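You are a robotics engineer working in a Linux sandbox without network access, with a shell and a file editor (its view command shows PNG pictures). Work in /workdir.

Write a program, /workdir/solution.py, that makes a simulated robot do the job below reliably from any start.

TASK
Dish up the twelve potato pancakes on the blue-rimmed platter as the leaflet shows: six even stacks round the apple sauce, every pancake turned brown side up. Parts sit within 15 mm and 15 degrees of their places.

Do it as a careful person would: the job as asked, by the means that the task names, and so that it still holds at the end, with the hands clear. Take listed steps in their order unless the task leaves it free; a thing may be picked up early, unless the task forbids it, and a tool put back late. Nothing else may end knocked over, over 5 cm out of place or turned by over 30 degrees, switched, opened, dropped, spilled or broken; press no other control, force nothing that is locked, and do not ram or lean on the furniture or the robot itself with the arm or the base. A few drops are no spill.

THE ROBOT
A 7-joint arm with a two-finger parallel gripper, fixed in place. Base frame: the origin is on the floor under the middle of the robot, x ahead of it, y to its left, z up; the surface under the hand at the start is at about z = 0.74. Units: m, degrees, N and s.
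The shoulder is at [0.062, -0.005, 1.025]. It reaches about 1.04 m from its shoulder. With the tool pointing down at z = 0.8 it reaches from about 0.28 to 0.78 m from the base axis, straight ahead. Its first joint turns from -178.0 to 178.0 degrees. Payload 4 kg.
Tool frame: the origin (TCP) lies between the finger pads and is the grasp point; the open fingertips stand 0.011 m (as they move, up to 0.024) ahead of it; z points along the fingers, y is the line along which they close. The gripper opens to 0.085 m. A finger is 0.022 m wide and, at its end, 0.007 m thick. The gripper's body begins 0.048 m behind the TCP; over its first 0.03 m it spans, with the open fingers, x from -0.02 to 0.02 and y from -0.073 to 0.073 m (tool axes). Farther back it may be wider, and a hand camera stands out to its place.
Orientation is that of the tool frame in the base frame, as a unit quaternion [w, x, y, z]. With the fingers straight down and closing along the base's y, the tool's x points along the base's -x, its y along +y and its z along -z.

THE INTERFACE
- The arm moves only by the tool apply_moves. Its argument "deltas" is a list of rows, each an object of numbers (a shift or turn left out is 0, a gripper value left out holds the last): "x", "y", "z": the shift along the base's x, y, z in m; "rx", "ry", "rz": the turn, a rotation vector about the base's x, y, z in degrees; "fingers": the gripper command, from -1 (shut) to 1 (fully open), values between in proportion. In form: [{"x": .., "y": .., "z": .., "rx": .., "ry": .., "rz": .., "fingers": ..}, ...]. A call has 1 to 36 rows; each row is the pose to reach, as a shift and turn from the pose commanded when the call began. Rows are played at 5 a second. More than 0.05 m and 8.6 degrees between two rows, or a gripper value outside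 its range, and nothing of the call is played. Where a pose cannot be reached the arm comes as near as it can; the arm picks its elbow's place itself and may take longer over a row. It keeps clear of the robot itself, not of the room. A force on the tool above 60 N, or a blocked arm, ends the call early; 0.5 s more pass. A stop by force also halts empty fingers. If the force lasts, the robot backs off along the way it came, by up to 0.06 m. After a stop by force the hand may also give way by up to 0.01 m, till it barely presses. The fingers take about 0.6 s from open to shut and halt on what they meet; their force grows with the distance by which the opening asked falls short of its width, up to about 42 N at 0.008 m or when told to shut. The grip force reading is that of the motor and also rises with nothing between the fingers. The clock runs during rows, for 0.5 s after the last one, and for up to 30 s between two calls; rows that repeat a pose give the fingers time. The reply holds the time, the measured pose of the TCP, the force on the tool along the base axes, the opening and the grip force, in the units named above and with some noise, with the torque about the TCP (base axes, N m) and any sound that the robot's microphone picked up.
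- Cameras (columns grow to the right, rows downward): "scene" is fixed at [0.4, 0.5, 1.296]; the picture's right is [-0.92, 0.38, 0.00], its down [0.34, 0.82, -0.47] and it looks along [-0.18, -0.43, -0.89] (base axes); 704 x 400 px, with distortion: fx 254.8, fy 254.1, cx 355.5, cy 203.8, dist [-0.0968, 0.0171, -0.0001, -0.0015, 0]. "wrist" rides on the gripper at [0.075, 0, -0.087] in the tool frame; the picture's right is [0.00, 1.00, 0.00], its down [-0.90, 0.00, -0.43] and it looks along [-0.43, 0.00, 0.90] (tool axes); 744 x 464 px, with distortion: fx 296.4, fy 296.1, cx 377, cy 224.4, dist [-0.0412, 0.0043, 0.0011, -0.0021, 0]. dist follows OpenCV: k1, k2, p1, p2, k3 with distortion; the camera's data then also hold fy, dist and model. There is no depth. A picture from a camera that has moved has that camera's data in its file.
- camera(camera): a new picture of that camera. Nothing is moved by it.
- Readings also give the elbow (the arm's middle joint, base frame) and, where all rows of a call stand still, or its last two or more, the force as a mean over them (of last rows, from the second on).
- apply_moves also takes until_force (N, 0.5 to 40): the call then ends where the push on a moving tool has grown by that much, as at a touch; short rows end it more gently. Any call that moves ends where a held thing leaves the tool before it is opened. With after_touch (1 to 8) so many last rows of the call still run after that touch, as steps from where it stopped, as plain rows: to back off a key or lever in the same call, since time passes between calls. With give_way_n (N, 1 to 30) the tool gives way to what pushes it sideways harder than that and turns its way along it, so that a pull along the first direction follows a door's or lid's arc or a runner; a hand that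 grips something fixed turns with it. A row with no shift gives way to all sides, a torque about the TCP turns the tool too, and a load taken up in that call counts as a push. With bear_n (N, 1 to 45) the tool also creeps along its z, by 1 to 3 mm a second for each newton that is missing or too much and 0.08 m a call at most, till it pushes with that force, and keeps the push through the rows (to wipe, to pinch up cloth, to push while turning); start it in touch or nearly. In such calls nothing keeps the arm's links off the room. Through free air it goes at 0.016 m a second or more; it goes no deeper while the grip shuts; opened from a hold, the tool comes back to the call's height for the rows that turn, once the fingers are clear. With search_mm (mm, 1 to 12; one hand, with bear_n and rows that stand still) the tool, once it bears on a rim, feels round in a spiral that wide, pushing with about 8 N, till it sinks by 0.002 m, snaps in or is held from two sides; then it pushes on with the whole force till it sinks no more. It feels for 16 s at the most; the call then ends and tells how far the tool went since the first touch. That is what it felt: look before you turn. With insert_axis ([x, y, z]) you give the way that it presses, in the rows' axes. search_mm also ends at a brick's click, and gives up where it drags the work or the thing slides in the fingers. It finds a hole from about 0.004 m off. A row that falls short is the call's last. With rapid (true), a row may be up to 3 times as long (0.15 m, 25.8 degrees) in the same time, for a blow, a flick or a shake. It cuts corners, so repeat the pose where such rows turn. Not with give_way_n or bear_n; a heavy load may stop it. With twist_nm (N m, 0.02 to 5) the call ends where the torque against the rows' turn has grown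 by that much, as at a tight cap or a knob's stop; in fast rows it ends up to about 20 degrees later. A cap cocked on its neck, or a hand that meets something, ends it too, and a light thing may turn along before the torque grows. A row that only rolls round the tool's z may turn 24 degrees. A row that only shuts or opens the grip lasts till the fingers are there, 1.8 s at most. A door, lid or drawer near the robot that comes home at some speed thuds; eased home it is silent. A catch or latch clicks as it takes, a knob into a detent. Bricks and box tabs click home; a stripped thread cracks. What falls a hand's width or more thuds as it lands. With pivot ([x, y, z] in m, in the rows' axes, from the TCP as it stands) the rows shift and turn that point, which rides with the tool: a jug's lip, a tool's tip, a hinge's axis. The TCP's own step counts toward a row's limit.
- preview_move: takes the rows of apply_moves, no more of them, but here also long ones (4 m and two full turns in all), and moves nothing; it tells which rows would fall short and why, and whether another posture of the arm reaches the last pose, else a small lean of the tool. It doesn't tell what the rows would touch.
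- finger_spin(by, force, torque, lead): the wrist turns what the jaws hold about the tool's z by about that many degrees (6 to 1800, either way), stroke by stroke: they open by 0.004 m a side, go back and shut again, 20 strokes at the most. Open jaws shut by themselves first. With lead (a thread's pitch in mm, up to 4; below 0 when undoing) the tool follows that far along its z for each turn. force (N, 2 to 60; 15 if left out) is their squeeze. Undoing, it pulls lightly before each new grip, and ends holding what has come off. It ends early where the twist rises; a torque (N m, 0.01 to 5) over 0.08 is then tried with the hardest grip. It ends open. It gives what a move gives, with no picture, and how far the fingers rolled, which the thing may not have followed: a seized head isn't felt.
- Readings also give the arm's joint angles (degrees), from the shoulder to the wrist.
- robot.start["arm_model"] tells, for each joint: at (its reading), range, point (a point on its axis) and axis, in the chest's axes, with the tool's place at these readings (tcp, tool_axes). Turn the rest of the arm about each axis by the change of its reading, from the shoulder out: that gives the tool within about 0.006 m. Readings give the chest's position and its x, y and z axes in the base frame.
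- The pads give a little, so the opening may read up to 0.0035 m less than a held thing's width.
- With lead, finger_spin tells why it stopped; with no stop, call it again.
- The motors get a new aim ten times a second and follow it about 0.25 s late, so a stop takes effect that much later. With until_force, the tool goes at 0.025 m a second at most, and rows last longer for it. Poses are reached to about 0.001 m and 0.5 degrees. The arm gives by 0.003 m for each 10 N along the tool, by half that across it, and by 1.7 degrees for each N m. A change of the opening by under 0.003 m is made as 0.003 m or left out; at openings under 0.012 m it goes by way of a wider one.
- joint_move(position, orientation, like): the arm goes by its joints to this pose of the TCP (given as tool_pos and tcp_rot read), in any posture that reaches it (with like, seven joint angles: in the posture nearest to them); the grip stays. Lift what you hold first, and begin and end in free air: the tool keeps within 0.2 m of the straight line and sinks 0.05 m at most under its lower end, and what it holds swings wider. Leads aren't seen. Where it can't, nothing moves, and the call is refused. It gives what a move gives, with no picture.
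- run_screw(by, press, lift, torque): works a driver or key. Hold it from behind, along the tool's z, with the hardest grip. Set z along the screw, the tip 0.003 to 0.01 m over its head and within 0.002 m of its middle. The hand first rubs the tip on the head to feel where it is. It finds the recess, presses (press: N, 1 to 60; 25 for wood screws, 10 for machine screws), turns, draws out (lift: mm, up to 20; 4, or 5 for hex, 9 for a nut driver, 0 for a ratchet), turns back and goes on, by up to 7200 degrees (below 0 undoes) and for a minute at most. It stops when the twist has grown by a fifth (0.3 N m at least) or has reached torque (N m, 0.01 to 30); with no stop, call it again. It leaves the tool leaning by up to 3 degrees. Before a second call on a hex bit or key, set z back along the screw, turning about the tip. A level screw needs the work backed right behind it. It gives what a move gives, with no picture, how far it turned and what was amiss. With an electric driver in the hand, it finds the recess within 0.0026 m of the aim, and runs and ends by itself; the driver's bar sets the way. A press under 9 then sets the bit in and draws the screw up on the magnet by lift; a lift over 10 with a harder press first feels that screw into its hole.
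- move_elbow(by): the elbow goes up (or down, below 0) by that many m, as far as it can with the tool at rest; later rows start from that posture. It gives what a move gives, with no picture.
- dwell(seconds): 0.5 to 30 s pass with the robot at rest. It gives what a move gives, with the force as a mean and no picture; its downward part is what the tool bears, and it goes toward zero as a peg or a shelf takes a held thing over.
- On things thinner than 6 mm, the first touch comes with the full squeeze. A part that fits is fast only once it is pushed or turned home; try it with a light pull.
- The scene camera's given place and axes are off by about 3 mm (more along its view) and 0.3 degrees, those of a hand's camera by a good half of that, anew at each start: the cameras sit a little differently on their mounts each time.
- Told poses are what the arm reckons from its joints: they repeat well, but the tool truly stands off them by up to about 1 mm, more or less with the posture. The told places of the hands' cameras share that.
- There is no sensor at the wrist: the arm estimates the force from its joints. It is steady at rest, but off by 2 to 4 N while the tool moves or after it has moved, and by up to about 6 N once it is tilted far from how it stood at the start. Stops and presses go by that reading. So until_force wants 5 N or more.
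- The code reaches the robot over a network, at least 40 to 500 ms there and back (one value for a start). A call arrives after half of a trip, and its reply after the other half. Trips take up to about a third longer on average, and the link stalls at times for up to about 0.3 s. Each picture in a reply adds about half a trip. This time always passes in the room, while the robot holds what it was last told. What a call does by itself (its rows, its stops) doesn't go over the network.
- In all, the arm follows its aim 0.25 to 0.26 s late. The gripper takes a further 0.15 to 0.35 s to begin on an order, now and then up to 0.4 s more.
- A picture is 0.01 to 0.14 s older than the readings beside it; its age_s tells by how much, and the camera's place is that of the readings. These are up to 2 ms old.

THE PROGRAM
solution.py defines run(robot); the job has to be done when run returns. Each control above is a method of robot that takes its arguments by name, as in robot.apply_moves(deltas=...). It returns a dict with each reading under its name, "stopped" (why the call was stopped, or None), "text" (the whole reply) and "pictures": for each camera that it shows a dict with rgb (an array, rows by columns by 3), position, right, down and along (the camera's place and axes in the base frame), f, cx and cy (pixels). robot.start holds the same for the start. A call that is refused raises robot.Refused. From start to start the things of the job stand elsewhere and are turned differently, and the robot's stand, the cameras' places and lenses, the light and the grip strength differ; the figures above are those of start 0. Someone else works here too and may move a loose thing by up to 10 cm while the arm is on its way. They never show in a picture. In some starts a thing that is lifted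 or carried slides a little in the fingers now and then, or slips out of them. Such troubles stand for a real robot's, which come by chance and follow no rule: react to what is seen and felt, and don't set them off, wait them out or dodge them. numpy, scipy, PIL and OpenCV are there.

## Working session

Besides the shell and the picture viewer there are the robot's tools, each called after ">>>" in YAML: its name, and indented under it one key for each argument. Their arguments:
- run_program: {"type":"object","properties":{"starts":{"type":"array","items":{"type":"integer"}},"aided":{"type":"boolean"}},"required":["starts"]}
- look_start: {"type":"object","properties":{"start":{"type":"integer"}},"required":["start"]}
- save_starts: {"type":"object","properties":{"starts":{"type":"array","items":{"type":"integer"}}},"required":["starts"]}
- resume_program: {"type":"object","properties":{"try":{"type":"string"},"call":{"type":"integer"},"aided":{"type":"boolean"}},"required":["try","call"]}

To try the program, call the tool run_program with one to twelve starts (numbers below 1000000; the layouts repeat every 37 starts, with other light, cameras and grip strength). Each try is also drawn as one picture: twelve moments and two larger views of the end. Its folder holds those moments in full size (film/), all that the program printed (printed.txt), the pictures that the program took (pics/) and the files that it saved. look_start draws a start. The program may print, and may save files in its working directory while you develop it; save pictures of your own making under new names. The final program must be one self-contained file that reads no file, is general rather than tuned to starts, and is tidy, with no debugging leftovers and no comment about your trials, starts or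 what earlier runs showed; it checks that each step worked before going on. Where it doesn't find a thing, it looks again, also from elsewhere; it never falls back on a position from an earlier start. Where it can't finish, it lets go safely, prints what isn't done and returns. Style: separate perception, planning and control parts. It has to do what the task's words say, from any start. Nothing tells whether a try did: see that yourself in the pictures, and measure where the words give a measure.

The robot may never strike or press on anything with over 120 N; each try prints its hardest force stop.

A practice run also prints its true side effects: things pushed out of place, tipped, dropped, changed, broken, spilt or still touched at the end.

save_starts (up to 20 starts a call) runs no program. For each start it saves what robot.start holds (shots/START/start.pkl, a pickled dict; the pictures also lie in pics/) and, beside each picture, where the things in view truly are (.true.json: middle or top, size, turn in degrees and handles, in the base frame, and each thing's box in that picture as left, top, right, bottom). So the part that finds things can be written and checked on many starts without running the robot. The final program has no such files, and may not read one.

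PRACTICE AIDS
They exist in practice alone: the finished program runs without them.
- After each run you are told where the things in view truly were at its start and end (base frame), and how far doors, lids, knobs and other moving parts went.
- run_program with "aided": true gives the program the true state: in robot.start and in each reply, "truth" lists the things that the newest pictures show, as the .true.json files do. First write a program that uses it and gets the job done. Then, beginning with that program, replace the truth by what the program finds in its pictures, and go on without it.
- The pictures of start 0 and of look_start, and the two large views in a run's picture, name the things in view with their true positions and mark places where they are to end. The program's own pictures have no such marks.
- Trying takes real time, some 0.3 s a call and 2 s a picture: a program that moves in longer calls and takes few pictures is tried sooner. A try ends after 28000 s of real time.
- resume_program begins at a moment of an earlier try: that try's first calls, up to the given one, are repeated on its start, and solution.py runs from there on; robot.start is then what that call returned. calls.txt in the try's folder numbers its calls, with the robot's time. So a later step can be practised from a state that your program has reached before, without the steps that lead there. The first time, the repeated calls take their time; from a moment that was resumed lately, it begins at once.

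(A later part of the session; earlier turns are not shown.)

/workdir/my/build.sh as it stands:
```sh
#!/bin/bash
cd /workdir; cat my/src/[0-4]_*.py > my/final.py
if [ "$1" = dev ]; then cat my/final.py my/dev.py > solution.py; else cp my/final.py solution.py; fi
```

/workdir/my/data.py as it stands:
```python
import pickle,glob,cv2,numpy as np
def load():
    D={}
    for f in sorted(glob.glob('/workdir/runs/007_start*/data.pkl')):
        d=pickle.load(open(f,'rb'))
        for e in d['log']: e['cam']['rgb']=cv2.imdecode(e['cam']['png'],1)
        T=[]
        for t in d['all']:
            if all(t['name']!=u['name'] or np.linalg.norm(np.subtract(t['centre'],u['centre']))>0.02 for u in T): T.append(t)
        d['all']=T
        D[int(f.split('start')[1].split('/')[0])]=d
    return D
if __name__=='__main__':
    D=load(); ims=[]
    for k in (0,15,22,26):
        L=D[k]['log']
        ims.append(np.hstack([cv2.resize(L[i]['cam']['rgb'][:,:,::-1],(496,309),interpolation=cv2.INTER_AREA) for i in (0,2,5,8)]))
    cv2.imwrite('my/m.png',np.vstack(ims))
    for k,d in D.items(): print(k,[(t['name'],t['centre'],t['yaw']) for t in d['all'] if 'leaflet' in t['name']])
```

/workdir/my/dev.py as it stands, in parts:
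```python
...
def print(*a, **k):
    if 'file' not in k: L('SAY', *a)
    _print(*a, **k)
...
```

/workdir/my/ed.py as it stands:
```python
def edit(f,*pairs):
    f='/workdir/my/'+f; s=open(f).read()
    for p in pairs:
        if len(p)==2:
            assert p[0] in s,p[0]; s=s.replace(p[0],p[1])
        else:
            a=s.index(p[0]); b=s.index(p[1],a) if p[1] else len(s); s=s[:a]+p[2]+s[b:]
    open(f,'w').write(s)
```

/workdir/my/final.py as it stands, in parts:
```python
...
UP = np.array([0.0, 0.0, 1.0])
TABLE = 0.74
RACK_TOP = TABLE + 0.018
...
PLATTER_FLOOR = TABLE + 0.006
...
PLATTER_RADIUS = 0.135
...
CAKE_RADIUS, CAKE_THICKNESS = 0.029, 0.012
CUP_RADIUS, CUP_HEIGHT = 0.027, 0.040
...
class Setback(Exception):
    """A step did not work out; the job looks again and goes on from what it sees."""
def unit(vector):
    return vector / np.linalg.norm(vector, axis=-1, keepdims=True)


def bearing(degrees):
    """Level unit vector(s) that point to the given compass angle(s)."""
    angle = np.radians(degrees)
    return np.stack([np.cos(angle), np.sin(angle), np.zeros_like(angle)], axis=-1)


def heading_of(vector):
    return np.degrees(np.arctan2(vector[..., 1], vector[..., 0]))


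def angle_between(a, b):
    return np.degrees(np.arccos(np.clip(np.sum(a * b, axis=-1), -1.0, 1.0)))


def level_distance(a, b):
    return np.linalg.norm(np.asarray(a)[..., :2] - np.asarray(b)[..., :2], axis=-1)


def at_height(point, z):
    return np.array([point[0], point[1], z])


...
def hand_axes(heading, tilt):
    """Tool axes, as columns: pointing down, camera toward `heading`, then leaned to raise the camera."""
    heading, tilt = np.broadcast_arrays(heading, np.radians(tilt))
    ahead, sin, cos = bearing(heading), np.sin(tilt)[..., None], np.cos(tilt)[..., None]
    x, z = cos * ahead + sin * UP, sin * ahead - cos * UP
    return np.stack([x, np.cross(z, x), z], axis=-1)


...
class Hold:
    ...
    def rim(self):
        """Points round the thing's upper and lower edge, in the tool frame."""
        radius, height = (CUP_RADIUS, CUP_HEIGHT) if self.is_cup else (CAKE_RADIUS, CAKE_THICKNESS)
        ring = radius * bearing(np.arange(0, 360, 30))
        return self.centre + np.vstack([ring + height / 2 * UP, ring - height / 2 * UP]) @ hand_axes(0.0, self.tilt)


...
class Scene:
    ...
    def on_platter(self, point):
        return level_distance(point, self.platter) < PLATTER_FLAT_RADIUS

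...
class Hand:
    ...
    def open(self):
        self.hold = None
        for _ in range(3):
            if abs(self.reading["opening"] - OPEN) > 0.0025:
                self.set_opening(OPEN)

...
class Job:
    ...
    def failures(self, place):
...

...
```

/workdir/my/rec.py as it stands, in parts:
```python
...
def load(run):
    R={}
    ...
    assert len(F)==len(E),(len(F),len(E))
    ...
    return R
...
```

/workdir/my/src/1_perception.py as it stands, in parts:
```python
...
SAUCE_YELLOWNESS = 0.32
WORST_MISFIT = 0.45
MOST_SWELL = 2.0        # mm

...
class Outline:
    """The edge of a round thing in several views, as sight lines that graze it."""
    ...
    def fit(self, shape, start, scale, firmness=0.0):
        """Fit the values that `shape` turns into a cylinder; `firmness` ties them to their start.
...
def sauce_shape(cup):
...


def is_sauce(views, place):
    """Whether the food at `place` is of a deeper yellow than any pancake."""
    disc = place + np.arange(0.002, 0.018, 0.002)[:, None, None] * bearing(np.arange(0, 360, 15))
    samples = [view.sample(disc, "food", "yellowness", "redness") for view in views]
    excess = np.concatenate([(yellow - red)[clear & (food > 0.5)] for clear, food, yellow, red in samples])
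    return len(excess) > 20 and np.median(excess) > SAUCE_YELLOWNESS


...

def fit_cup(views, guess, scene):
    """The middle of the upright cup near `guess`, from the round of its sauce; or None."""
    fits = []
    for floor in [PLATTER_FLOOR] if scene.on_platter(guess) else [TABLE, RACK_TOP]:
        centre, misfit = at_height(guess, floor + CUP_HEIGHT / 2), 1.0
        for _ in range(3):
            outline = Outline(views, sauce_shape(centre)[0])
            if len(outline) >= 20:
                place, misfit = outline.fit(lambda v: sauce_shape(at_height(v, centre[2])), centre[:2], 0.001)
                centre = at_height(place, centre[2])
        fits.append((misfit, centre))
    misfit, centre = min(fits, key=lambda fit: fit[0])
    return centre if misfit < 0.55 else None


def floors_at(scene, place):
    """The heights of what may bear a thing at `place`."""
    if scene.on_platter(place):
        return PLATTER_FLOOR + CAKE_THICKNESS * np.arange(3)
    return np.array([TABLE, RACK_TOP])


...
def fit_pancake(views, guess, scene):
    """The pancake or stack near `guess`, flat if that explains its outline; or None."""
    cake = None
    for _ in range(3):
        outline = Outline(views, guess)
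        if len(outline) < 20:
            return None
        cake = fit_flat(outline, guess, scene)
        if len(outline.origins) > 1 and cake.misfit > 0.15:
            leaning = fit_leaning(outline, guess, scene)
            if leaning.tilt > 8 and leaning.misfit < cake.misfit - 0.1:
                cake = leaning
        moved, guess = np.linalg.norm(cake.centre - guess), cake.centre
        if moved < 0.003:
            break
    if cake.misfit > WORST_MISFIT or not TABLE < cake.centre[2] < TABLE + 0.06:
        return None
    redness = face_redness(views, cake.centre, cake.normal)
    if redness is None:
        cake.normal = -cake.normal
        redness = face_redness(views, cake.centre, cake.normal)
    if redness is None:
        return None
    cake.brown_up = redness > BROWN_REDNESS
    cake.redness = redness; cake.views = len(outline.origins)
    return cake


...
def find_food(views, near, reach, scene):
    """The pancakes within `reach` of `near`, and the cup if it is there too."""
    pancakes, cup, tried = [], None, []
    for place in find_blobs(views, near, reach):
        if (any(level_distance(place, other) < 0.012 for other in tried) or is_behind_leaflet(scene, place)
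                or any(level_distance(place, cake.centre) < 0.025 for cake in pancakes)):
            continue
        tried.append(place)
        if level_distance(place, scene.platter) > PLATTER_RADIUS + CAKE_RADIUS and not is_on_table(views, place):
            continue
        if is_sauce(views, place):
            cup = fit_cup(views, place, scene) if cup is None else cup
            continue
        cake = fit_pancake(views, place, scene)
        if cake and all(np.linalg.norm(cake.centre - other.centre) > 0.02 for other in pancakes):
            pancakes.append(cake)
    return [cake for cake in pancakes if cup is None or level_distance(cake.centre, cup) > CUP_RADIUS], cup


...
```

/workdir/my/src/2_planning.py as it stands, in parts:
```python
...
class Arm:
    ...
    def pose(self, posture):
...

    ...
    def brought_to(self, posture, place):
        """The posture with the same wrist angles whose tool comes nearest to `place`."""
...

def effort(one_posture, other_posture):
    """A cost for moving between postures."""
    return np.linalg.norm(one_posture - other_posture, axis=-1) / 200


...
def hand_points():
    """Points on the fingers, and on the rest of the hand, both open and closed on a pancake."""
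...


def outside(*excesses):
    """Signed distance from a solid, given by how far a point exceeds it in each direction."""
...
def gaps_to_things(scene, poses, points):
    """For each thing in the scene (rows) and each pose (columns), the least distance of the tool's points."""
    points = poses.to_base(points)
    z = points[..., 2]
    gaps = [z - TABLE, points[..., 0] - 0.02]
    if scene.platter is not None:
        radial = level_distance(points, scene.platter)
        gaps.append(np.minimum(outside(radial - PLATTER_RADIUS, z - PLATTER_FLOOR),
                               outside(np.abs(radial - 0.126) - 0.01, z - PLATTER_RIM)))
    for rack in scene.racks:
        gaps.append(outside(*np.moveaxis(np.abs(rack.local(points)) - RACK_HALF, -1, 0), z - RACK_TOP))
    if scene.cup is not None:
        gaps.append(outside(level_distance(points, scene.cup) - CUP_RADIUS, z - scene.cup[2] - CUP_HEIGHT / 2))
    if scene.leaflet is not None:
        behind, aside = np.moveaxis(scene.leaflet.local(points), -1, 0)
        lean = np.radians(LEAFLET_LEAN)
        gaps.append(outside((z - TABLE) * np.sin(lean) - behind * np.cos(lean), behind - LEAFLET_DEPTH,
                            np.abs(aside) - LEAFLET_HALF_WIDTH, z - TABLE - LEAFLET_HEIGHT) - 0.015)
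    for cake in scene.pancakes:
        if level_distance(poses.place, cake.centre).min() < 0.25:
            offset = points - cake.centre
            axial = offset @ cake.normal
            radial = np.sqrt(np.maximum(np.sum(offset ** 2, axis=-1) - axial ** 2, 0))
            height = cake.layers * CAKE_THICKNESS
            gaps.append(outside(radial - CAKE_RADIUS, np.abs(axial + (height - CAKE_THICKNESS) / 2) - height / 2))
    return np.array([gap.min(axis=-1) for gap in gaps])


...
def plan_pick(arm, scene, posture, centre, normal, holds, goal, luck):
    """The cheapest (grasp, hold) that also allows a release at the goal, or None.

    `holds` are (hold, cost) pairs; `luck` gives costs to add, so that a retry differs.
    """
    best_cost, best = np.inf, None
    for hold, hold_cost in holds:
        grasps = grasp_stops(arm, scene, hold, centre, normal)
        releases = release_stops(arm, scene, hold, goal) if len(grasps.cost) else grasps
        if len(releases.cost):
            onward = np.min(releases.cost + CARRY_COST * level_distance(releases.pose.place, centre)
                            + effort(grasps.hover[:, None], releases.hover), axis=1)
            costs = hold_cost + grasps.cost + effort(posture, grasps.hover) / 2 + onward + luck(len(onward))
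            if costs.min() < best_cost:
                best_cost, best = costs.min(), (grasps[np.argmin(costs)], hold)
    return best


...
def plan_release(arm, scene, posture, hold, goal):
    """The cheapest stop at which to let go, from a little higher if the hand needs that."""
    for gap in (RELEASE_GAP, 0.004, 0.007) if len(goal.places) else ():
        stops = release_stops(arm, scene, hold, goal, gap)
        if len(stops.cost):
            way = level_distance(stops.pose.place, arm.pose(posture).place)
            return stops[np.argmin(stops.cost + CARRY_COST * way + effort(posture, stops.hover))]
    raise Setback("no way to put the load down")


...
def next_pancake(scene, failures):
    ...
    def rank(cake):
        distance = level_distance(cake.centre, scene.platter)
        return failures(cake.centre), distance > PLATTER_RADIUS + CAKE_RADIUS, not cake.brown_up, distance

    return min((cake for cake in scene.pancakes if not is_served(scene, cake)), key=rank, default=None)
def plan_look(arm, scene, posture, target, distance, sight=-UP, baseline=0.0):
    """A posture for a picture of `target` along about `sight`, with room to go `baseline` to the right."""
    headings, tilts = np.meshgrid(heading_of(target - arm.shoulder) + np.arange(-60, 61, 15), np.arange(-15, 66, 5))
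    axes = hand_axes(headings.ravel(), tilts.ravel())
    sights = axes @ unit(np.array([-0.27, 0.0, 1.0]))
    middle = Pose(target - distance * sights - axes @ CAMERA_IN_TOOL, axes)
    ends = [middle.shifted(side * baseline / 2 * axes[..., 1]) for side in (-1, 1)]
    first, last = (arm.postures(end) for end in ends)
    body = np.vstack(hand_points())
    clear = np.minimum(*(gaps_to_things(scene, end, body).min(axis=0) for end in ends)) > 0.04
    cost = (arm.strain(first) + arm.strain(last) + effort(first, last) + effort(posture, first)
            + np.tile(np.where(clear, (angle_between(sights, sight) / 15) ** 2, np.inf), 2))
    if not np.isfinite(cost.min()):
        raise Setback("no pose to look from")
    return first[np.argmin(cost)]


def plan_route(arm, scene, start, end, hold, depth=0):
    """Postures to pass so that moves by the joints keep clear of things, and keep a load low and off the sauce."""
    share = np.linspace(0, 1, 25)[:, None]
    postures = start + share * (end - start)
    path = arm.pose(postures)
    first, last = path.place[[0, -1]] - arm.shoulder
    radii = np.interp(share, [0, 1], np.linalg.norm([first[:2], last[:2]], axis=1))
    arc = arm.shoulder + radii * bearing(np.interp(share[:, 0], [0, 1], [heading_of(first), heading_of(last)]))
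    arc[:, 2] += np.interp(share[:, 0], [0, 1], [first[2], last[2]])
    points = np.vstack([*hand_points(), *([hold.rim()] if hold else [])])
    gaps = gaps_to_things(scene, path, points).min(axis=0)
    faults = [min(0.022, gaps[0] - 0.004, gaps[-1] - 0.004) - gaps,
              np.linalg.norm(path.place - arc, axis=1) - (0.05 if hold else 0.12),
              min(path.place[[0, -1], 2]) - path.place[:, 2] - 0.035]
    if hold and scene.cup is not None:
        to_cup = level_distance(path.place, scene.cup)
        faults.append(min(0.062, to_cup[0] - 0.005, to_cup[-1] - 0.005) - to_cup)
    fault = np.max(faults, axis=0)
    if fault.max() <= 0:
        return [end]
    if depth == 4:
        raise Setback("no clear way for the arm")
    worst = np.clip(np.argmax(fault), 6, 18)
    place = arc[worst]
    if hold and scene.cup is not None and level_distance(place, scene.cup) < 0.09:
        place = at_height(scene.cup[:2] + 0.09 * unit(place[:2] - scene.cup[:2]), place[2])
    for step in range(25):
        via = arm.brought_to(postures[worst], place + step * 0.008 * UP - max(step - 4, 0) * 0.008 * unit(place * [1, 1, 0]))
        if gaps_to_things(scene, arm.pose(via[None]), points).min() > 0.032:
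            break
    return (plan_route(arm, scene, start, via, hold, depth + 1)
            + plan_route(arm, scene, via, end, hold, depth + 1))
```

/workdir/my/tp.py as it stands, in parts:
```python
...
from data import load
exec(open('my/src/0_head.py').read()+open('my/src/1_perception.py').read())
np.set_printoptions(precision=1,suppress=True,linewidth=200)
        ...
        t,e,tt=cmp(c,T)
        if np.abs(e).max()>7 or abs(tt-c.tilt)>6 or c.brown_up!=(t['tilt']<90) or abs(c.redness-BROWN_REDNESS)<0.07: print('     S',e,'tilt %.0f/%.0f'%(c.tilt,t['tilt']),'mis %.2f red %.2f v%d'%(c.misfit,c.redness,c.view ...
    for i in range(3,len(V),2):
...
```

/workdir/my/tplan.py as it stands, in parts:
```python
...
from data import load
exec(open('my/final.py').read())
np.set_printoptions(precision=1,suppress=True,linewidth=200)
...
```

```bash
cd /workdir; python3 - <<'EOF'
import sys; sys.path.insert(0,'my')
from ed import edit
edit('src/1_perception.py',
("def is_sauce(views, place):","def is_deep_yellow(views, place):"),
('''    """Whether the food at `place` is of a deeper yellow than any pancake."""''','''    """Whether the food at `place` is yellower than any pancake, at least where it doesn't shine."""'''),
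("np.median(excess) > SAUCE_YELLOWNESS","np.percentile(excess, 90) > SAUCE_YELLOWNESS"),
("def fit_cup(views, guess, scene):","def floors_at(",'''def fit_cup(views, guess, scene):
    """The middle of the upright cup near `guess`, or None; its sauce is yellower and smaller than a pancake."""
    fits = []
    for floor in [PLATTER_FLOOR] if scene.on_platter(guess) else [TABLE, RACK_TOP]:
        centre, misfit = at_height(guess, floor + CUP_HEIGHT / 2), 1.0
        for _ in range(3):
            outline = Outline(views, sauce_shape(centre)[0])
            if len(outline) >= 20:
                place, misfit = outline.fit(lambda v: sauce_shape(at_height(v, centre[2])), centre[:2], 0.001)
                centre = at_height(place, centre[2])
        fits.append((misfit, len(outline.origins), centre))
    misfit, seen_by, centre = min(fits, key=lambda fit: fit[0])
    expected = is_deep_yellow(views, guess) or (scene.cup is not None and level_distance(scene.cup, centre) < 0.015)
    return centre if (expected and misfit < 0.55) or (seen_by > 1 and misfit < 0.21) else None


'''),
("        if is_sauce(views, place):","    return [cake for cake in pancakes if cup",'''        if cup is None:
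            cup = fit_cup(views, place, scene)
        if is_deep_yellow(views, place) or (cup is not None and level_distance(cup, place) < CUP_RADIUS):
            continue
        cake = fit_pancake(views, place, scene)
        if cake and all(np.linalg.norm(cake.centre - other.centre) > 0.02 for other in pancakes):
            pancakes.append(cake)
'''),
("    cake.redness = redness; cake.views = len(outline.origins)\n",""))
edit('src/2_planning.py',
("""    headings, tilts = np.meshgrid(heading_of(target - arm.shoulder) + np.arange(-60, 61, 15), np.arange(-15, 66, 5))
    axes = hand_axes(headings.ravel(), tilts.ravel())
""","""    turns, tilts = np.mgrid[-60:61:15, -15:66:5].reshape(2, -1)
    axes = hand_axes(heading_of(target - arm.shoulder) + turns, tilts)
"""),
("np.where(clear, (angle_between(sights, sight) / 15) ** 2, np.inf)","np.where(clear, (angle_between(sights, sight) / 15) ** 2 + (turns / 50) ** 2, np.inf)"),
("""        return failures(cake.centre), distance > PLATTER_RADIUS + CAKE_RADIUS, not cake.brown_up, distance
""","""        return (failures(cake.centre), distance > PLATTER_RADIUS + CAKE_RADIUS, cake.misfit > DOUBTFUL_MISFIT,
                not cake.brown_up, distance)
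"""))
edit('src/1_perception.py',("WORST_MISFIT = 0.45\n","DOUBTFUL_MISFIT, WORST_MISFIT = 0.3, 0.45\n"))
EOF
my/build.sh dev; sed -i 's/c.redness/0/g; s/c.views/0/g' my/tp.py; time python3 my/tplan.py 26 22 2>&1 | cut -c1-190 | tail -50
```

```text
26 [ 0.9  0.9 -0.1] [-1. -0.  0. -0.  1.  0. -0.  0. -1.]
   [709.6 316.8 775.9] tilt 10.0 cost 0.5 0.3 [ 27.  61.   0.  45.   3.  65. -18.] [ 37.  37.   0.  98.  14.  46. -97.] pl 1 1 0.1s
   [617.9 170.9 777.4] tilt -10.0 cost 1.3 1.8 [ 31.  48.   0.  81.  35.  54. -81.] [ 22.  50.   0.  70.  -7.  68. -39.] pl 1 1 0.4s
   [322.7 434.6 780.6] tilt 0.0 cost 2.4 1.8 [59. 40.  0. 91.  0. 49. 31.] [40. 38.  0. 94.  0. 48. 60.] pl 1 1 0.4s
   [802.8 109.4 783.1] tilt 20.0 cost 2.4 2.0 [  5.  59.   0.  52. -11.  51.  31.] [  8.  38.   0.  98. -28.  48. 112.] pl 1 1 0.3s
   [318.2 580.1 780.6] tilt 0.0 cost 2.3 2.1 [ 66.  55.   0.  58.   0.  67. -16.] [ 37.  31.   0. 109.   0.  40. -27.] pl 1 1 0.4s
   [117.9 432.2 778.6] tilt -30.0 cost 1.1 3.1 [ 85.  29.   0. 114.   7.  29. -72.] [35. 47.  0. 83. 13. 77. 19.] pl 1 2 0.3s
   [757.4 -41.4 764.2] tilt -10.0 cost 2.6 2.2 [ -0.  60.   0.  48.   8.  66. 127.] [37. 51.  0. 66.  4. 72. 22.] pl 1 1 0.3s
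   [591.2  47.2 781.3] tilt -50.0 cost 2.7 0.7 [-21.  49.   0.  99. -65.  58. -39.] [ 34.  55.   0. 106. -93. -63.  21.] TURN 1 4 0.2s
   [613.8  31.4 782.2] tilt -10.0 cost 2.3 1.6 [ -2.  47.   0.  76. -11.  61. -63.] [ 14.  39.   0.  93. -12.  51. -66.] pl 1 1 0.5s
Traceback (most recent call last):
  File "/workdir/my/tplan.py", line 33, in <module>
    do(c,plan_pancake(arm,sc,q,c,luck),t0)
    ~~^^^^^^^^^^^^^^^^^^^^^^^^^^^^^^^^^^^^
  File "/workdir/my/tplan.py", line 19, in do
    g,h,goal=plan; n1=go(g.hover); sc=sc.without(thing); r=plan_release(arm,sc,q,h,goal); n2=go(r.hover,h)
                                                                                             ~~^^^^^^^^^^^
  File "/workdir/my/tplan.py", line 16, in go
    r=plan_route(arm,sc,q,q2,hold); q=q2; return len(r)
  File "<string>", line 1005, in plan_route
  File "<string>", line 1005, in plan_route
  File "<string>", line 1005, in plan_route
  [Previous line repeated 1 more time]
  File "<string>", line 996, in plan_route
Setback: no clear way for the arm
real	0m12.732s
user	0m12.508s
sys	0m0.451s
```

```bash
cd /workdir; sed -e "s/^exec(open('my\/final.py').read())/exec(open('my\/final.py').read().replace('    fault = np.max(faults, axis=0)\\\\n','    fault = np.max(faults, axis=0)\\\\n    if hold and abs(hold.tilt)>44: print(\" \"*depth,depth,start.round(),end.round(),1000*path.place[[0,-1]].ravel(),1000*np.max(faults,axis=1),np.argmax(fault),1000*gaps[[0,-1]],np.argmin(gaps_to_things(scene,path,points)[:,np.argmax(fault)]))\\\\n'))/" my/tplan.py > my/tplan2.py; python3 my/tplan2.py 26 2>&1 | cut -c1-220 | tail -32
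```

```text
   [318.2 580.1 780.6] tilt 0.0 cost 2.3 2.1 [ 66.  55.   0.  58.   0.  67. -16.] [ 37.  31.   0. 109.   0.  40. -27.] pl 1 1 0.4s
   [117.9 432.2 778.6] tilt -30.0 cost 1.1 3.1 [ 85.  29.   0. 114.   7.  29. -72.] [35. 47.  0. 83. 13. 77. 19.] pl 1 2 0.3s
   [757.4 -41.4 764.2] tilt -10.0 cost 2.6 2.2 [ -0.  60.   0.  48.   8.  66. 127.] [37. 51.  0. 66.  4. 72. 22.] pl 1 1 0.3s
 0 [-21.  49.   0.  99. -65.  58. -39.] [ 34.  55.   0. 106. -93. -63.  21.] [591.2  47.2 835.3 612.   35.3 833.5] [ 100.1   76.8   75.7 -166.2] 12 [54.  46.1] 4
  1 [-21.  49.   0.  99. -65.  58. -39.] [  6.  34.   0. 117. -79.  -3.  -9.] [591.2  47.2 835.3 601.6  41.4 834.4] [   6.3  -16.1  -12.7 -164.6] 14 [54.  33.9] 4
   2 [-21.  49.   0.  99. -65.  58. -39.] [ -7.  36.   0. 113. -73.  22. -21.] [591.2  47.2 835.3 597.3  43.8 834.8] [ -14.1  -37.6  -28.9 -165.6] 18 [54.  37.9] 4
   2 [ -7.  36.   0. 113. -73.  22. -21.] [  6.  34.   0. 117. -79.  -3.  -9.] [597.3  43.8 834.8 601.6  41.4 834.4] [  -8.3  -44.6  -30.6 -172.2] 14 [37.9 33.9] 4
  1 [  6.  34.   0. 117. -79.  -3.  -9.] [ 34.  55.   0. 106. -93. -63.  21.] [601.6  41.4 834.4 612.   35.3 833.5] [   9.9  -15.    -9.9 -176.6] 10 [33.9 46.1] 4
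   2 [  6.  34.   0. 117. -79.  -3.  -9.] [ 19.  38.   0. 116. -85. -28.   4.] [601.6  41.4 834.4 606.   38.9 834. ] [  -7.6  -44.5  -30.4 -176.6] 10 [33.9 37. ] 4
   2 [ 19.  38.   0. 116. -85. -28.   4.] [ 34.  55.   0. 106. -93. -63.  21.] [606.   38.9 834.  612.   35.3 833.5] [ -11.8  -37.1  -27.8 -181. ] 8 [37.  46.1] 4
   [591.2  47.2 781.3] tilt -50.0 cost 2.7 0.7 [-21.  49.   0.  99. -65.  58. -39.] [ 34.  55.   0. 106. -93. -63.  21.] TURN 1 4 0.2s
   [613.8  31.4 782.2] tilt -10.0 cost 2.3 1.6 [ -2.  47.   0.  76. -11.  61. -63.] [ 14.  39.   0.  93. -12.  51. -66.] pl 1 1 0.5s
 0 [85. 52.  0. 84. 31. 80. 30.] [ 27.  59.   0. 105. 118. -76. -16.] [252.6 378.8 836.  239.1 392.  832.2] [  89.6  218.9   78.4 -169.9] 12 [30.4 46.1] 0
  1 [85. 52.  0. 84. 31. 80. 30.] [ 66.  25.   0. 131.  74.   2.   7.] [252.6 378.8 836.  245.9 385.4 834.1] [  -8.4   39.2  -29.8 -152.2] 12 [30.4 33.7] 3
   2 [85. 52.  0. 84. 31. 80. 30.] [ 98. -16.   0. 139.  52.  41.  18.] [ 252.6  378.8  836.   181.4  295.6 1027.5] [  -1.2    0.3  -35.  -198.5] 12 [ 30.4 -40.9] 1
    3 [85. 52.  0. 84. 31. 80. 30.] [125. -60.   0. 139.  42.  61.  24.] [ 252.6  378.8  836.   131.7  210.1 1127. ] [  84.9   72.5  -35.  -198.5] 12 [30.4 -2.5] 1
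     4 [85. 52.  0. 84. 31. 80. 30.] [154. -93.   0. 134.  36.  70.  27.] [ 252.6  378.8  836.   105.4  169.  1165.5] [ 147.3  150.4  -35.  -198.5] 11 [30.4 49.8] 1
Traceback (most recent call last):
  File "/workdir/my/tplan2.py", line 33, in <module>
    do(c,plan_pancake(arm,sc,q,c,luck),t0)
    ~~^^^^^^^^^^^^^^^^^^^^^^^^^^^^^^^^^^^^
  File "/workdir/my/tplan2.py", line 19, in do
    g,h,goal=plan; n1=go(g.hover); sc=sc.without(thing); r=plan_release(arm,sc,q,h,goal); n2=go(r.hover,h)
                                                                                             ~~^^^^^^^^^^^
  File "/workdir/my/tplan2.py", line 16, in go
    r=plan_route(arm,sc,q,q2,hold); q=q2; return len(r)
  File "<string>", line 1006, in plan_route
  File "<string>", line 1006, in plan_route
  File "<string>", line 1006, in plan_route
  [Previous line repeated 1 more time]
  File "<string>", line 997, in plan_route
Setback: no clear way for the arm
```

```bash
cd /workdir; python3 - <<'EOF'
import sys; sys.path.insert(0,'my')
from ed import edit
edit('src/2_planning.py',
('''def effort(one_posture, other_posture):
    """A cost for moving between postures."""
    return np.linalg.norm(one_posture - other_posture, axis=-1) / 200
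''','''def effort(one_posture, other_posture, loaded=False):
    """A cost for moving between postures; bending the wrist the other way swings the hand wide."""
    swings = one_posture[..., 5] * other_posture[..., 5] < 0
    return np.linalg.norm(one_posture - other_posture, axis=-1) / 200 + swings * (5.0 if loaded else 0.5)
'''),
("effort(grasps.hover[:, None], releases.hover)","effort(grasps.hover[:, None], releases.hover, loaded=True)"),
("effort(posture, stops.hover))]","effort(posture, stops.hover, loaded=True))]"),
("def plan_route(",None,'''def plan_route(arm, scene, start, end, hold, depth=0):
    """Postures to pass so that moves by the joints keep clear of things, and keep a load low and off the sauce."""
    share = np.linspace(0, 1, 25)[:, None]
    postures = start + share * (end - start)
    path = arm.pose(postures)
    first, last = path.place[[0, -1]] - arm.shoulder
    radii = np.interp(share, [0, 1], np.linalg.norm([first[:2], last[:2]], axis=1))
    arc = arm.shoulder + radii * bearing(np.interp(share[:, 0], [0, 1], [heading_of(first), heading_of(last)]))
    arc[:, 2] += np.interp(share[:, 0], [0, 1], [first[2], last[2]])
    points = np.vstack([*hand_points(), *([hold.rim()] if hold else [])])
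    gaps = gaps_to_things(scene, path, points).min(axis=0)
    faults = [min(0.022, gaps[0] - 0.004, gaps[-1] - 0.004) - gaps]
    if depth < 3:
        faults += [np.linalg.norm(path.place - arc, axis=1) - (0.05 if hold else 0.12),
                   min(path.place[[0, -1], 2]) - path.place[:, 2] - 0.035]
    spares_sauce = hold and scene.cup is not None and depth < 3
    if spares_sauce:
        to_cup = level_distance(path.place, scene.cup)
        faults.append(min(0.062, to_cup[0] - 0.005, to_cup[-1] - 0.005) - to_cup)
    fault = np.max(faults, axis=0)
    if fault.max() <= 0:
        return [end]
    if depth == 5:
        raise Setback("no clear way for the arm")
    worst = np.clip(np.argmax(fault), 6, 18)
    place = arc[worst]
    if spares_sauce and level_distance(place, scene.cup) < 0.09:
        place = at_height(scene.cup[:2] + 0.09 * unit(place[:2] - scene.cup[:2]), place[2])
    via = clear_posture(arm, scene, postures[worst], place, points)
    return (plan_route(arm, scene, start, via, hold, depth + 1)
            + plan_route(arm, scene, via, end, hold, depth + 1))


def clear_posture(arm, scene, like, place, points):
    """A posture with the wrist angles of `like` that keeps the tool's points clear, at or near `place`."""
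    outward = unit(at_height(place - arm.shoulder, 0.0))
    shifts = [rise * UP + out * outward for rise in (0.0, 0.01, 0.02, 0.04, 0.07, 0.11, 0.16)
              for out in (0.0, -0.05, 0.05, -0.1, -0.16)]
    for shift in sorted(shifts, key=np.linalg.norm):
        posture = arm.brought_to(like, place + shift)
        if gaps_to_things(scene, arm.pose(posture[None]), points).min() > 0.03:
            return posture
    raise Setback("no clear way for the arm")
'''))
EOF
my/build.sh dev; python3 -c "
import pickle; s=pickle.load(open('shots/0/start.pkl','rb')); print(s['arm_model']['range'])"; time (python3 my/tplan.py 26 22 0 5 12 > /tmp/a.txt 2>&1 & python3 my/tplan.py 14 15 19 31 32 > /tmp/b.txt 2>&1; wait); cat /tmp/a.txt /tmp/b.txt | grep -v " pl [12] [12] " | cut -c1-170
```

```text
[[-175.0, 175.0], [-126.0, 126.0], [-175.0, 175.0], [2.0, 145.0], [-175.0, 175.0], [-117.0, 117.0], [-175.0, 175.0]]
26 [ 0.9  0.9 -0.1] [-1. -0.  0. -0.  1.  0. -0.  0. -1.]
   [592.6  46.8 781.3] tilt -50.0 cost 2.7 0.8 [-21.  52.   0.  90. -56.  65. -42.] [-26.  62.   0.  81. -62.  78. 144.] TURN 1 1 0.2s
   [252.6 378.8 782. ] tilt -45.0 cost 2.7 1.9 [85. 52.  0. 84. 31. 80. 30.] [ 30.  61.   0.  95. -55.  82. 159.] TURN 1 2 0.2s
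   [395.1 489.9 782. ] tilt -45.0 cost 2.6 1.0 [ 35.  59.   0.  68. -45.  74. -54.] [ 30.  66.   0.  76. -70.  79. 142.] TURN 1 1 0.2s
   [718.7  47.2 781.3] tilt -50.0 cost 3.1 0.8 [-17.  65.   0.  58. -52.  74. -60.] [  34.   65.    0.   74.   70.   73. -136.] TURN 1 4 0.2s
   [272.  495.  779.4] tilt 60.0 cost 3.2 0.6 [ 39.  61.   0.  78. -55.  80. 142.] [ 35.  51.   0. 100. -67.  61. -34.] TURN 1 1 0.1s
22 [ 3.7  0.5 -1.2] [-1.  0.  0.  0.  1. -0. -0. -0. -1.]
   [ 352.1 -275.1  781.3] tilt -50.0 cost 2.7 1.5 [-73.  49.   0. 100. -43.  70. -27.] [-77.  59.   0.  90. -46.  84. 156.] TURN 1 1 0.2s
   [566.5 169.4 781.3] tilt -50.0 cost 2.8 0.8 [ -5.  58.   0.  74. -45.  79. -43.] [ -7.  62.   0.  81. -61.  79. 144.] TURN 1 1 0.2s
   [383.2 224.8 781.3] tilt -50.0 cost 2.7 1.4 [ 65.  48.   0. 101.  42.  71.  27.] [  68.   59.    0.   90.   45.   85. -156.] TURN 1 1 0.2s
   [ 440.2 -365.2  781.3] tilt -50.0 cost 2.7 1.1 [-69.  55.   0.  83. -50.  72. -42.] [ -10.   64.    0.   77.   51.   87. -147.] TURN 1 4 0.2s
   [492.1 292.8 781.3] tilt -50.0 cost 2.7 1.1 [58. 58.  0. 75. 43. 80. 41.] [  0.  63.   0.  80. -51.  86. 148.] TURN 1 4 0.2s
0 [-6.5 -0.8  3.2] [-1.  0.  0.  0.  1. -0. -0. -0. -1.]
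   [277.9 545.4 775.5] tilt 10.0 cost 1.6 2.7 [78. 52.  0. 67. 20. 68. 35.] [ 10.  29.   0. 113. -16.  33.  73.] pl 1 3 0.4s
   [578.  -18.8 781.3] tilt -50.0 cost 2.7 0.8 [-28.  53.   0.  87. -51.  70. -40.] [-32.  64.   0.  77. -57.  83. 144.] TURN 1 1 0.2s
   [264.3 295.7 782. ] tilt -45.0 cost 2.7 2.4 [ 82.  45.   0. 102.  34.  70.  25.] [ 24.  61.   0.  93. -40.  88. 162.] TURN 1 2 0.2s
   [376.2 432.4 782. ] tilt -45.0 cost 2.6 1.2 [77. 53.  0. 83. 46. 69. 46.] [ 26.  67.   0.  74. -59.  88. 145.] TURN 1 4 0.2s
   [704.9 -20.3 781.3] tilt -50.0 cost 3.0 0.9 [-23.  66.   0.  55. -49.  79. -58.] [  28.   65.    0.   73.   66.   76. -137.] TURN 1 4 0.2s
   [266.1 412.6 779.4] tilt 60.0 cost 3.4 0.7 [ 35.  60.   0.  82. -45.  85. 149.] [83. 59.  0. 76. 36. 89. 31.] TURN 1 2 0.2s
5 [-16.2  -0.8   7.7] [-1.  0. -0.  0.  1. -0.  0. -0. -1.]
   [403.7 199.3 781.3] tilt -50.0 cost 2.9 1.6 [ 63.  45.   0. 111.  53.  62.  25.] [  1.  60.   0.  89. -44.  85. 156.] TURN 1 3 0.3s
   [ 351.6 -288.8  781.3] tilt -50.0 cost 2.7 1.4 [-74.  49.   0.  98. -42.  72. -28.] [-77.  60.   0.  89. -46.  85. 155.] TURN 1 1 0.2s
   [589.  195.5 781.3] tilt -50.0 cost 2.7 0.7 [ -4.  56.   0.  79. -52.  71. -46.] [ -5.  64.   0.  77. -62.  79. 141.] TURN 1 1 0.2s
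   [ 439.6 -377.2  781.3] tilt -50.0 cost 2.7 1.1 [-69.  56.   0.  80. -49.  73. -43.] [ -12.   64.    0.   77.   52.   86. -146.] TURN 1 4 0.2s
   [488.  294.3 781.3] tilt -50.0 cost 2.7 1.1 [60. 54.  0. 84. 49. 72. 41.] [  0.  63.   0.  78. -52.  87. 147.] TURN 1 4 0.2s
12 [ 0.7  0.6 -0.5] [-1. -0.  0. -0.  1.  0. -0.  0. -1.]
   [297.4 628.7 782. ] tilt -45.0 cost 2.7 1.0 [ 50.  62.   0.  61. -50.  67. -66.] [ 47.  73.   0.  58. -72.  79. 130.] TURN 1 1 0.2s
   [515.1 176.8 781.3] tilt -50.0 cost 2.7 1.0 [ -8.  47.   0. 104. -62.  59. -34.] [  49.   63.    0.   78.   52.   86. -147.] TURN 1 3 0.2s
   [163.9 513.9 780.4] tilt 55.0 cost 3.0 1.0 [ 51.  56.   0.  85. -54.  74. 142.] [ 53.  50.   0. 113. -92.  57. -20.] TURN 1 1 0.1s
   [641.1 177.7 781.3] tilt -50.0 cost 2.7 0.9 [ -6.  58.   0.  76. -56.  67. -52.] [  49.   63.    0.   79.   67.   75. -141.] TURN 1 4 0.2s
   [174.3 638.7 779.4] tilt 60.0 cost 3.1 0.6 [ 56.  65.   0.  68. -64.  73. 130.] [ 55.  53.   0.  93. -79.  53. -43.] TURN 1 1 0.1s
14 [ 3.   0.1 -0.9] [-1.  0.  0.  0.  1.  0. -0.  0. -1.]
   [280.2 479.7 781.3] tilt -50.0 cost 3.0 0.8 [ 40.  43.   0. 117. -93.  46. -26.] [ 40.  63.   0.  79. -58.  81. 144.] TURN 1 1 0.2s
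   [593.6 115.6 781.3] tilt -50.0 cost 2.7 0.8 [-13.  54.   0.  85. -54.  68. -44.] [  39.   64.    0.   75.   59.   82. -141.] TURN 1 4 0.2s
   [378.6 632.7 782. ] tilt -45.0 cost 2.6 0.9 [ 46.  59.   0.  67. -56.  55. -72.] [ 42.  74.   0.  56. -75.  75. 127.] TURN 1 1 0.2s
   [718.9 115.9 781.3] tilt -50.0 cost 2.8 0.8 [-11.  63.   0.  63. -55.  68. -61.] [  39.   64.    0.   76.   73.   70. -137.] TURN 1 4 0.2s
   [258.5 605.9 779.4] tilt 60.0 cost 3.1 0.5 [ 47.  63.   0.  73. -66.  71. 133.] [ 46.  61.   0.  71. -59.  70. -52.] TURN 2 1 0.1s
15 [ 1.4 -1.   0.7] [-1.  0.  0.  0.  1.  0. -0.  0. -1.]
   [579.4  40.  781.3] tilt -50.0 cost 2.7 0.9 [-21.  55.   0.  83. -48.  73. -41.] [  33.   60.    0.   89.   65.   75. -148.] TURN 1 4 0.2s
   [349.7 501.5 782. ] tilt -45.0 cost 2.9 1.1 [79. 64.  0. 55. 38. 88. 50.] [ 33.  69.   0.  70. -64.  85. 140.] TURN 1 4 0.2s
   [220.3 384.4 781.3] tilt -50.0 cost 2.8 1.5 [ 38.  49.   0.  98. -44.  71. -29.] [ 38.  58.   0.  93. -51.  81. 156.] TURN 1 1 0.2s
   [704.1  40.  781.3] tilt -50.0 cost 3.0 0.9 [-18.  63.   0.  62. -52.  74. -58.] [  33.   68.    0.   65.   62.   82. -134.] TURN 1 4 0.2s
   [237.4 508.8 780.4] tilt 55.0 cost 2.9 0.8 [ 44.  57.   0.  84. -56.  73. 140.] [ 37.  52.   0. 104. -74.  63. -27.] TURN 1 1 0.1s
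19 [-1.4 -1.2 -0.2] [-1.  0. -0.  0.  1. -0.  0. -0. -1.]
   [511.   85.6 782. ] tilt -45.0 cost 2.6 1.5 [34. 52.  0. 85. 37. 76. 36.] [-20.  63.   0.  86. -54.  86. 154.] TURN 1 4 0.2s
   [ 349.8 -360.1  781.3] tilt -50.0 cost 2.7 1.0 [-78.  52.   0.  90. -45.  73. -34.] [-82.  63.   0.  79. -50.  87. 148.] TURN 1 1 0.2s
   [338.5  94.6 781.3] tilt -50.0 cost 3.1 1.1 [-11.  46.   0. 108. -30.  71. -17.] [-16.  63.   0.  78. -47.  89. 150.] TURN 1 1 0.2s
   [ 437.5 -451.2  781.3] tilt -50.0 cost 2.8 1.0 [-72.  63.   0.  61. -46.  83. -50.] [ -19.   65.    0.   72.   57.   84. -141.] TURN 1 4 0.2s
   [430.5 185.8 781.3] tilt -50.0 cost 2.7 1.3 [55. 50.  0. 95. 41. 73. 29.] [-15.  61.   0.  86. -48.  85. 153.] TURN 1 3 0.2s
31 [-6.4 -0.5  1.4] [-1. -0. -0. -0.  1. -0.  0. -0. -1.]
   [570.3  54.  781.3] tilt -50.0 cost 2.7 0.9 [-20.  54.   0.  86. -50.  71. -40.] [-24.  64.   0.  76. -56.  84. 144.] TURN 1 1 0.2s
   [361.  494.3 782. ] tilt -45.0 cost 2.9 1.2 [78. 64.  0. 57. 39. 86. 50.] [ 31.  69.   0.  68. -62.  86. 140.] TURN 1 4 0.2s
   [696.6  56.  781.3] tilt -50.0 cost 2.9 1.0 [-16.  67.   0.  52. -48.  82. -58.] [  35.   68.    0.   64.   61.   83. -134.] TURN 1 4 0.2s
   [226.9 386.2 781.3] tilt -50.0 cost 2.9 1.5 [ 44.  55.   0.  82. -32.  84. -28.] [ 38.  58.   0.  93. -50.  81. 156.] TURN 1 1 0.2s
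   [249.6 506.9 779.4] tilt 60.0 cost 3.2 0.5 [ 41.  60.   0.  81. -57.  77. 142.] [ 38.  49.   0. 104. -70.  59. -32.] TURN 1 1 0.1s
32 [ 1.7 -0.3 -0.1] [-1.  0. -0.  0.  1.  0.  0.  0. -1.]
Traceback (most recent call last):
  File "/workdir/my/tplan.py", line 33, in <module>
    do(c,plan_pancake(arm,sc,q,c,luck),t0)
    ~~^^^^^^^^^^^^^^^^^^^^^^^^^^^^^^^^^^^^
  File "/workdir/my/tplan.py", line 19, in do
    g,h,goal=plan; n1=go(g.hover); sc=sc.without(thing); r=plan_release(arm,sc,q,h,goal); n2=go(r.hover,h)
                      ~~^^^^^^^^^
  File "/workdir/my/tplan.py", line 16, in go
    r=plan_route(arm,sc,q,q2,hold); q=q2; return len(r)
  File "<string>", line 1004, in plan_route
  File "<string>", line 1018, in clear_posture
Setback: no clear way for the arm
real	1m13.227s
user	2m16.817s
sys	0m1.274s
```

```bash
cd /workdir; sed -e "s/^exec(open('my\/final.py').read())/exec(open('my\/final.py').read().replace('    fault = np.max(faults, axis=0)\\\\n','    fault = np.max(faults, axis=0)\\\\n    print(\" \"*depth,depth,start.round(),end.round(),1000*path.place[[0,-1]].ravel(),1000*np.max(faults,axis=1),np.argmax(fault),1000*gaps[[0,-1]],np.argmin(gaps_to_things(scene,path,points)[:,np.argmax(fault)]))\\\\n'))/" my/tplan.py > my/tplan2.py; python3 my/tplan2.py 32 2>&1 | cut -c1-220 | tail -22
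```

```text
 0 [ 70.  41.   0.  87.   0.  51. -70.] [ 53.  35.   0. 101.   0.  44. -83.] [237.8 493.2 834.6 334.6 370.9 834.6] [-14.5 -49.1 -35.  -19. ] 24 [52.8 36.5] 5
   [237.8 493.2 780.6] tilt 0.0 cost 2.4 1.9 [ 70.  41.   0.  87.   0.  51. -70.] [ 53.  35.   0. 101.   0.  44. -83.] pl 1 1 0.5s
 0 [ 53.  35.   0. 101.   0.  44. -83.] [ 55.  20.   0. 103.   6.  48. -30.] [334.6 370.9 834.6 340.6 357.1 946.1] [ -29.2 -116.7  -35. ] 0 [ 51.2 139. ] 5
 0 [ 55.  20.   0. 103.   6.  48. -30.] [ 10.  21.   0. 108.   2.  41. -10.] [340.6 357.1 946.1 504.4  68.4 914.3] [ -99.6 -119.4  -35. ] 24 [139.  121.6] 8
 0 [ 10.  21.   0. 108.   2.  41. -10.] [ 1. 43.  0. 84. -0. 63. -1.] [504.4  68.4 914.3 545.2   9.1 836.2] [ -21.5 -115.4  -35. ] 24 [121.6  43.5] 9
 0 [ 1. 43.  0. 84. -0. 63. -1.] [ 39.  35.   0. 102.   4.  53.  18.] [545.2   9.1 836.2 386.1 242.5 836.2] [-14.5 -48.7 -35.  -16. ] 24 [54.  36.5] 5
   [545.2   9.1 782.2] tilt -10.0 cost 2.3 2.0 [ 1. 43.  0. 84. -0. 63. -1.] [ 39.  35.   0. 102.   4.  53.  18.] pl 1 1 0.4s
 0 [ 39.  35.   0. 102.   4.  53.  18.] [ 52.  17.   0. 107.   2.  46. -10.] [386.1 242.5 836.2 332.9 341.2 946.1] [ -24.8 -116.2  -35. ] 1 [ 47.2 139. ] 5
 0 [ 52.  17.   0. 107.   2.  46. -10.] [ 66.  24.   0. 113. -36.  46. 109.] [332.9 341.2 946.1 108.5 420.3 899.7] [ -18.7 -103.8  -35. ] 24 [139.   40.7] 1
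 0 [ 66.  24.   0. 113. -36.  46. 109.] [ 82.  43.   0.  85. -11.  57. -56.] [108.5 420.3 899.7  80.4 511.5 836.2] [   1.8 -116.8  -35. ] 17 [40.7 16.1] 1
Traceback (most recent call last):
  File "/workdir/my/tplan2.py", line 33, in <module>
    do(c,plan_pancake(arm,sc,q,c,luck),t0)
    ~~^^^^^^^^^^^^^^^^^^^^^^^^^^^^^^^^^^^^
  File "/workdir/my/tplan2.py", line 19, in do
    g,h,goal=plan; n1=go(g.hover); sc=sc.without(thing); r=plan_release(arm,sc,q,h,goal); n2=go(r.hover,h)
                      ~~^^^^^^^^^
  File "/workdir/my/tplan2.py", line 16, in go
    r=plan_route(arm,sc,q,q2,hold); q=q2; return len(r)
  File "<string>", line 1005, in plan_route
  File "<string>", line 1019, in clear_posture
Setback: no clear way for the arm
```

```bash
cd /workdir; python3 - <<'EOF'
import sys; sys.path.insert(0,'my')
from ed import edit
edit('src/2_planning.py',
("""    gaps = [z - TABLE, points[..., 0] - 0.02]
""","""    robot_stand = outside(points[..., 0] - 0.02, np.abs(points[..., 1]) - 0.3)
    gaps = [z - TABLE, robot_stand]
"""),
("""    for shift in sorted(shifts, key=np.linalg.norm):""",None,"""    tried = []
    for shift in sorted(shifts, key=np.linalg.norm):
        posture = arm.brought_to(like, place + shift)
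        tried.append((gaps_to_things(scene, arm.pose(posture[None]), points).min(), posture))
        if tried[-1][0] > 0.03:
            break
    return max(tried, key=lambda result: result[0])[1]
"""))
EOF
my/build.sh dev; python3 my/tplan.py 32 2>&1 | grep -v " pl [12] [12] " | cut -c1-170
```

```text
32 [ 1.7 -0.3 -0.1] [-1.  0. -0.  0.  1.  0.  0.  0. -1.]
   [313.1 547.9 781.3] tilt -50.0 cost 2.9 0.7 [ 43.  63.   0.  63. -48.  79. -52.] [ 42.  65.   0.  73. -66.  76. 137.] TURN 1 1 0.2s
   [488.3  78.6 781.3] tilt -50.0 cost 2.7 1.4 [-20.  47.   0. 105. -53.  64. -30.] [  41.   60.    0.   89.   51.   82. -153.] TURN 1 3 0.2s
   [162.4 434.2 781.3] tilt -50.0 cost 2.7 1.2 [105.  50.   0.  97.  48.  69.  32.] [ 44.  58.   0.  94. -56.  78. 155.] TURN 1 4 0.2s
   [615.3  78.6 781.3] tilt -50.0 cost 2.7 1.0 [-16.  57.   0.  77. -51.  73. -46.] [  42.   63.    0.   78.   58.   82. -144.] TURN 1 4 0.2s
   [170.4 560.2 781.3] tilt -50.0 cost 2.7 1.0 [103.  57.   0.  78.  52.  71.  47.] [ 47.  65.   0.  72. -56.  85. 141.] TURN 1 4 0.2s
```

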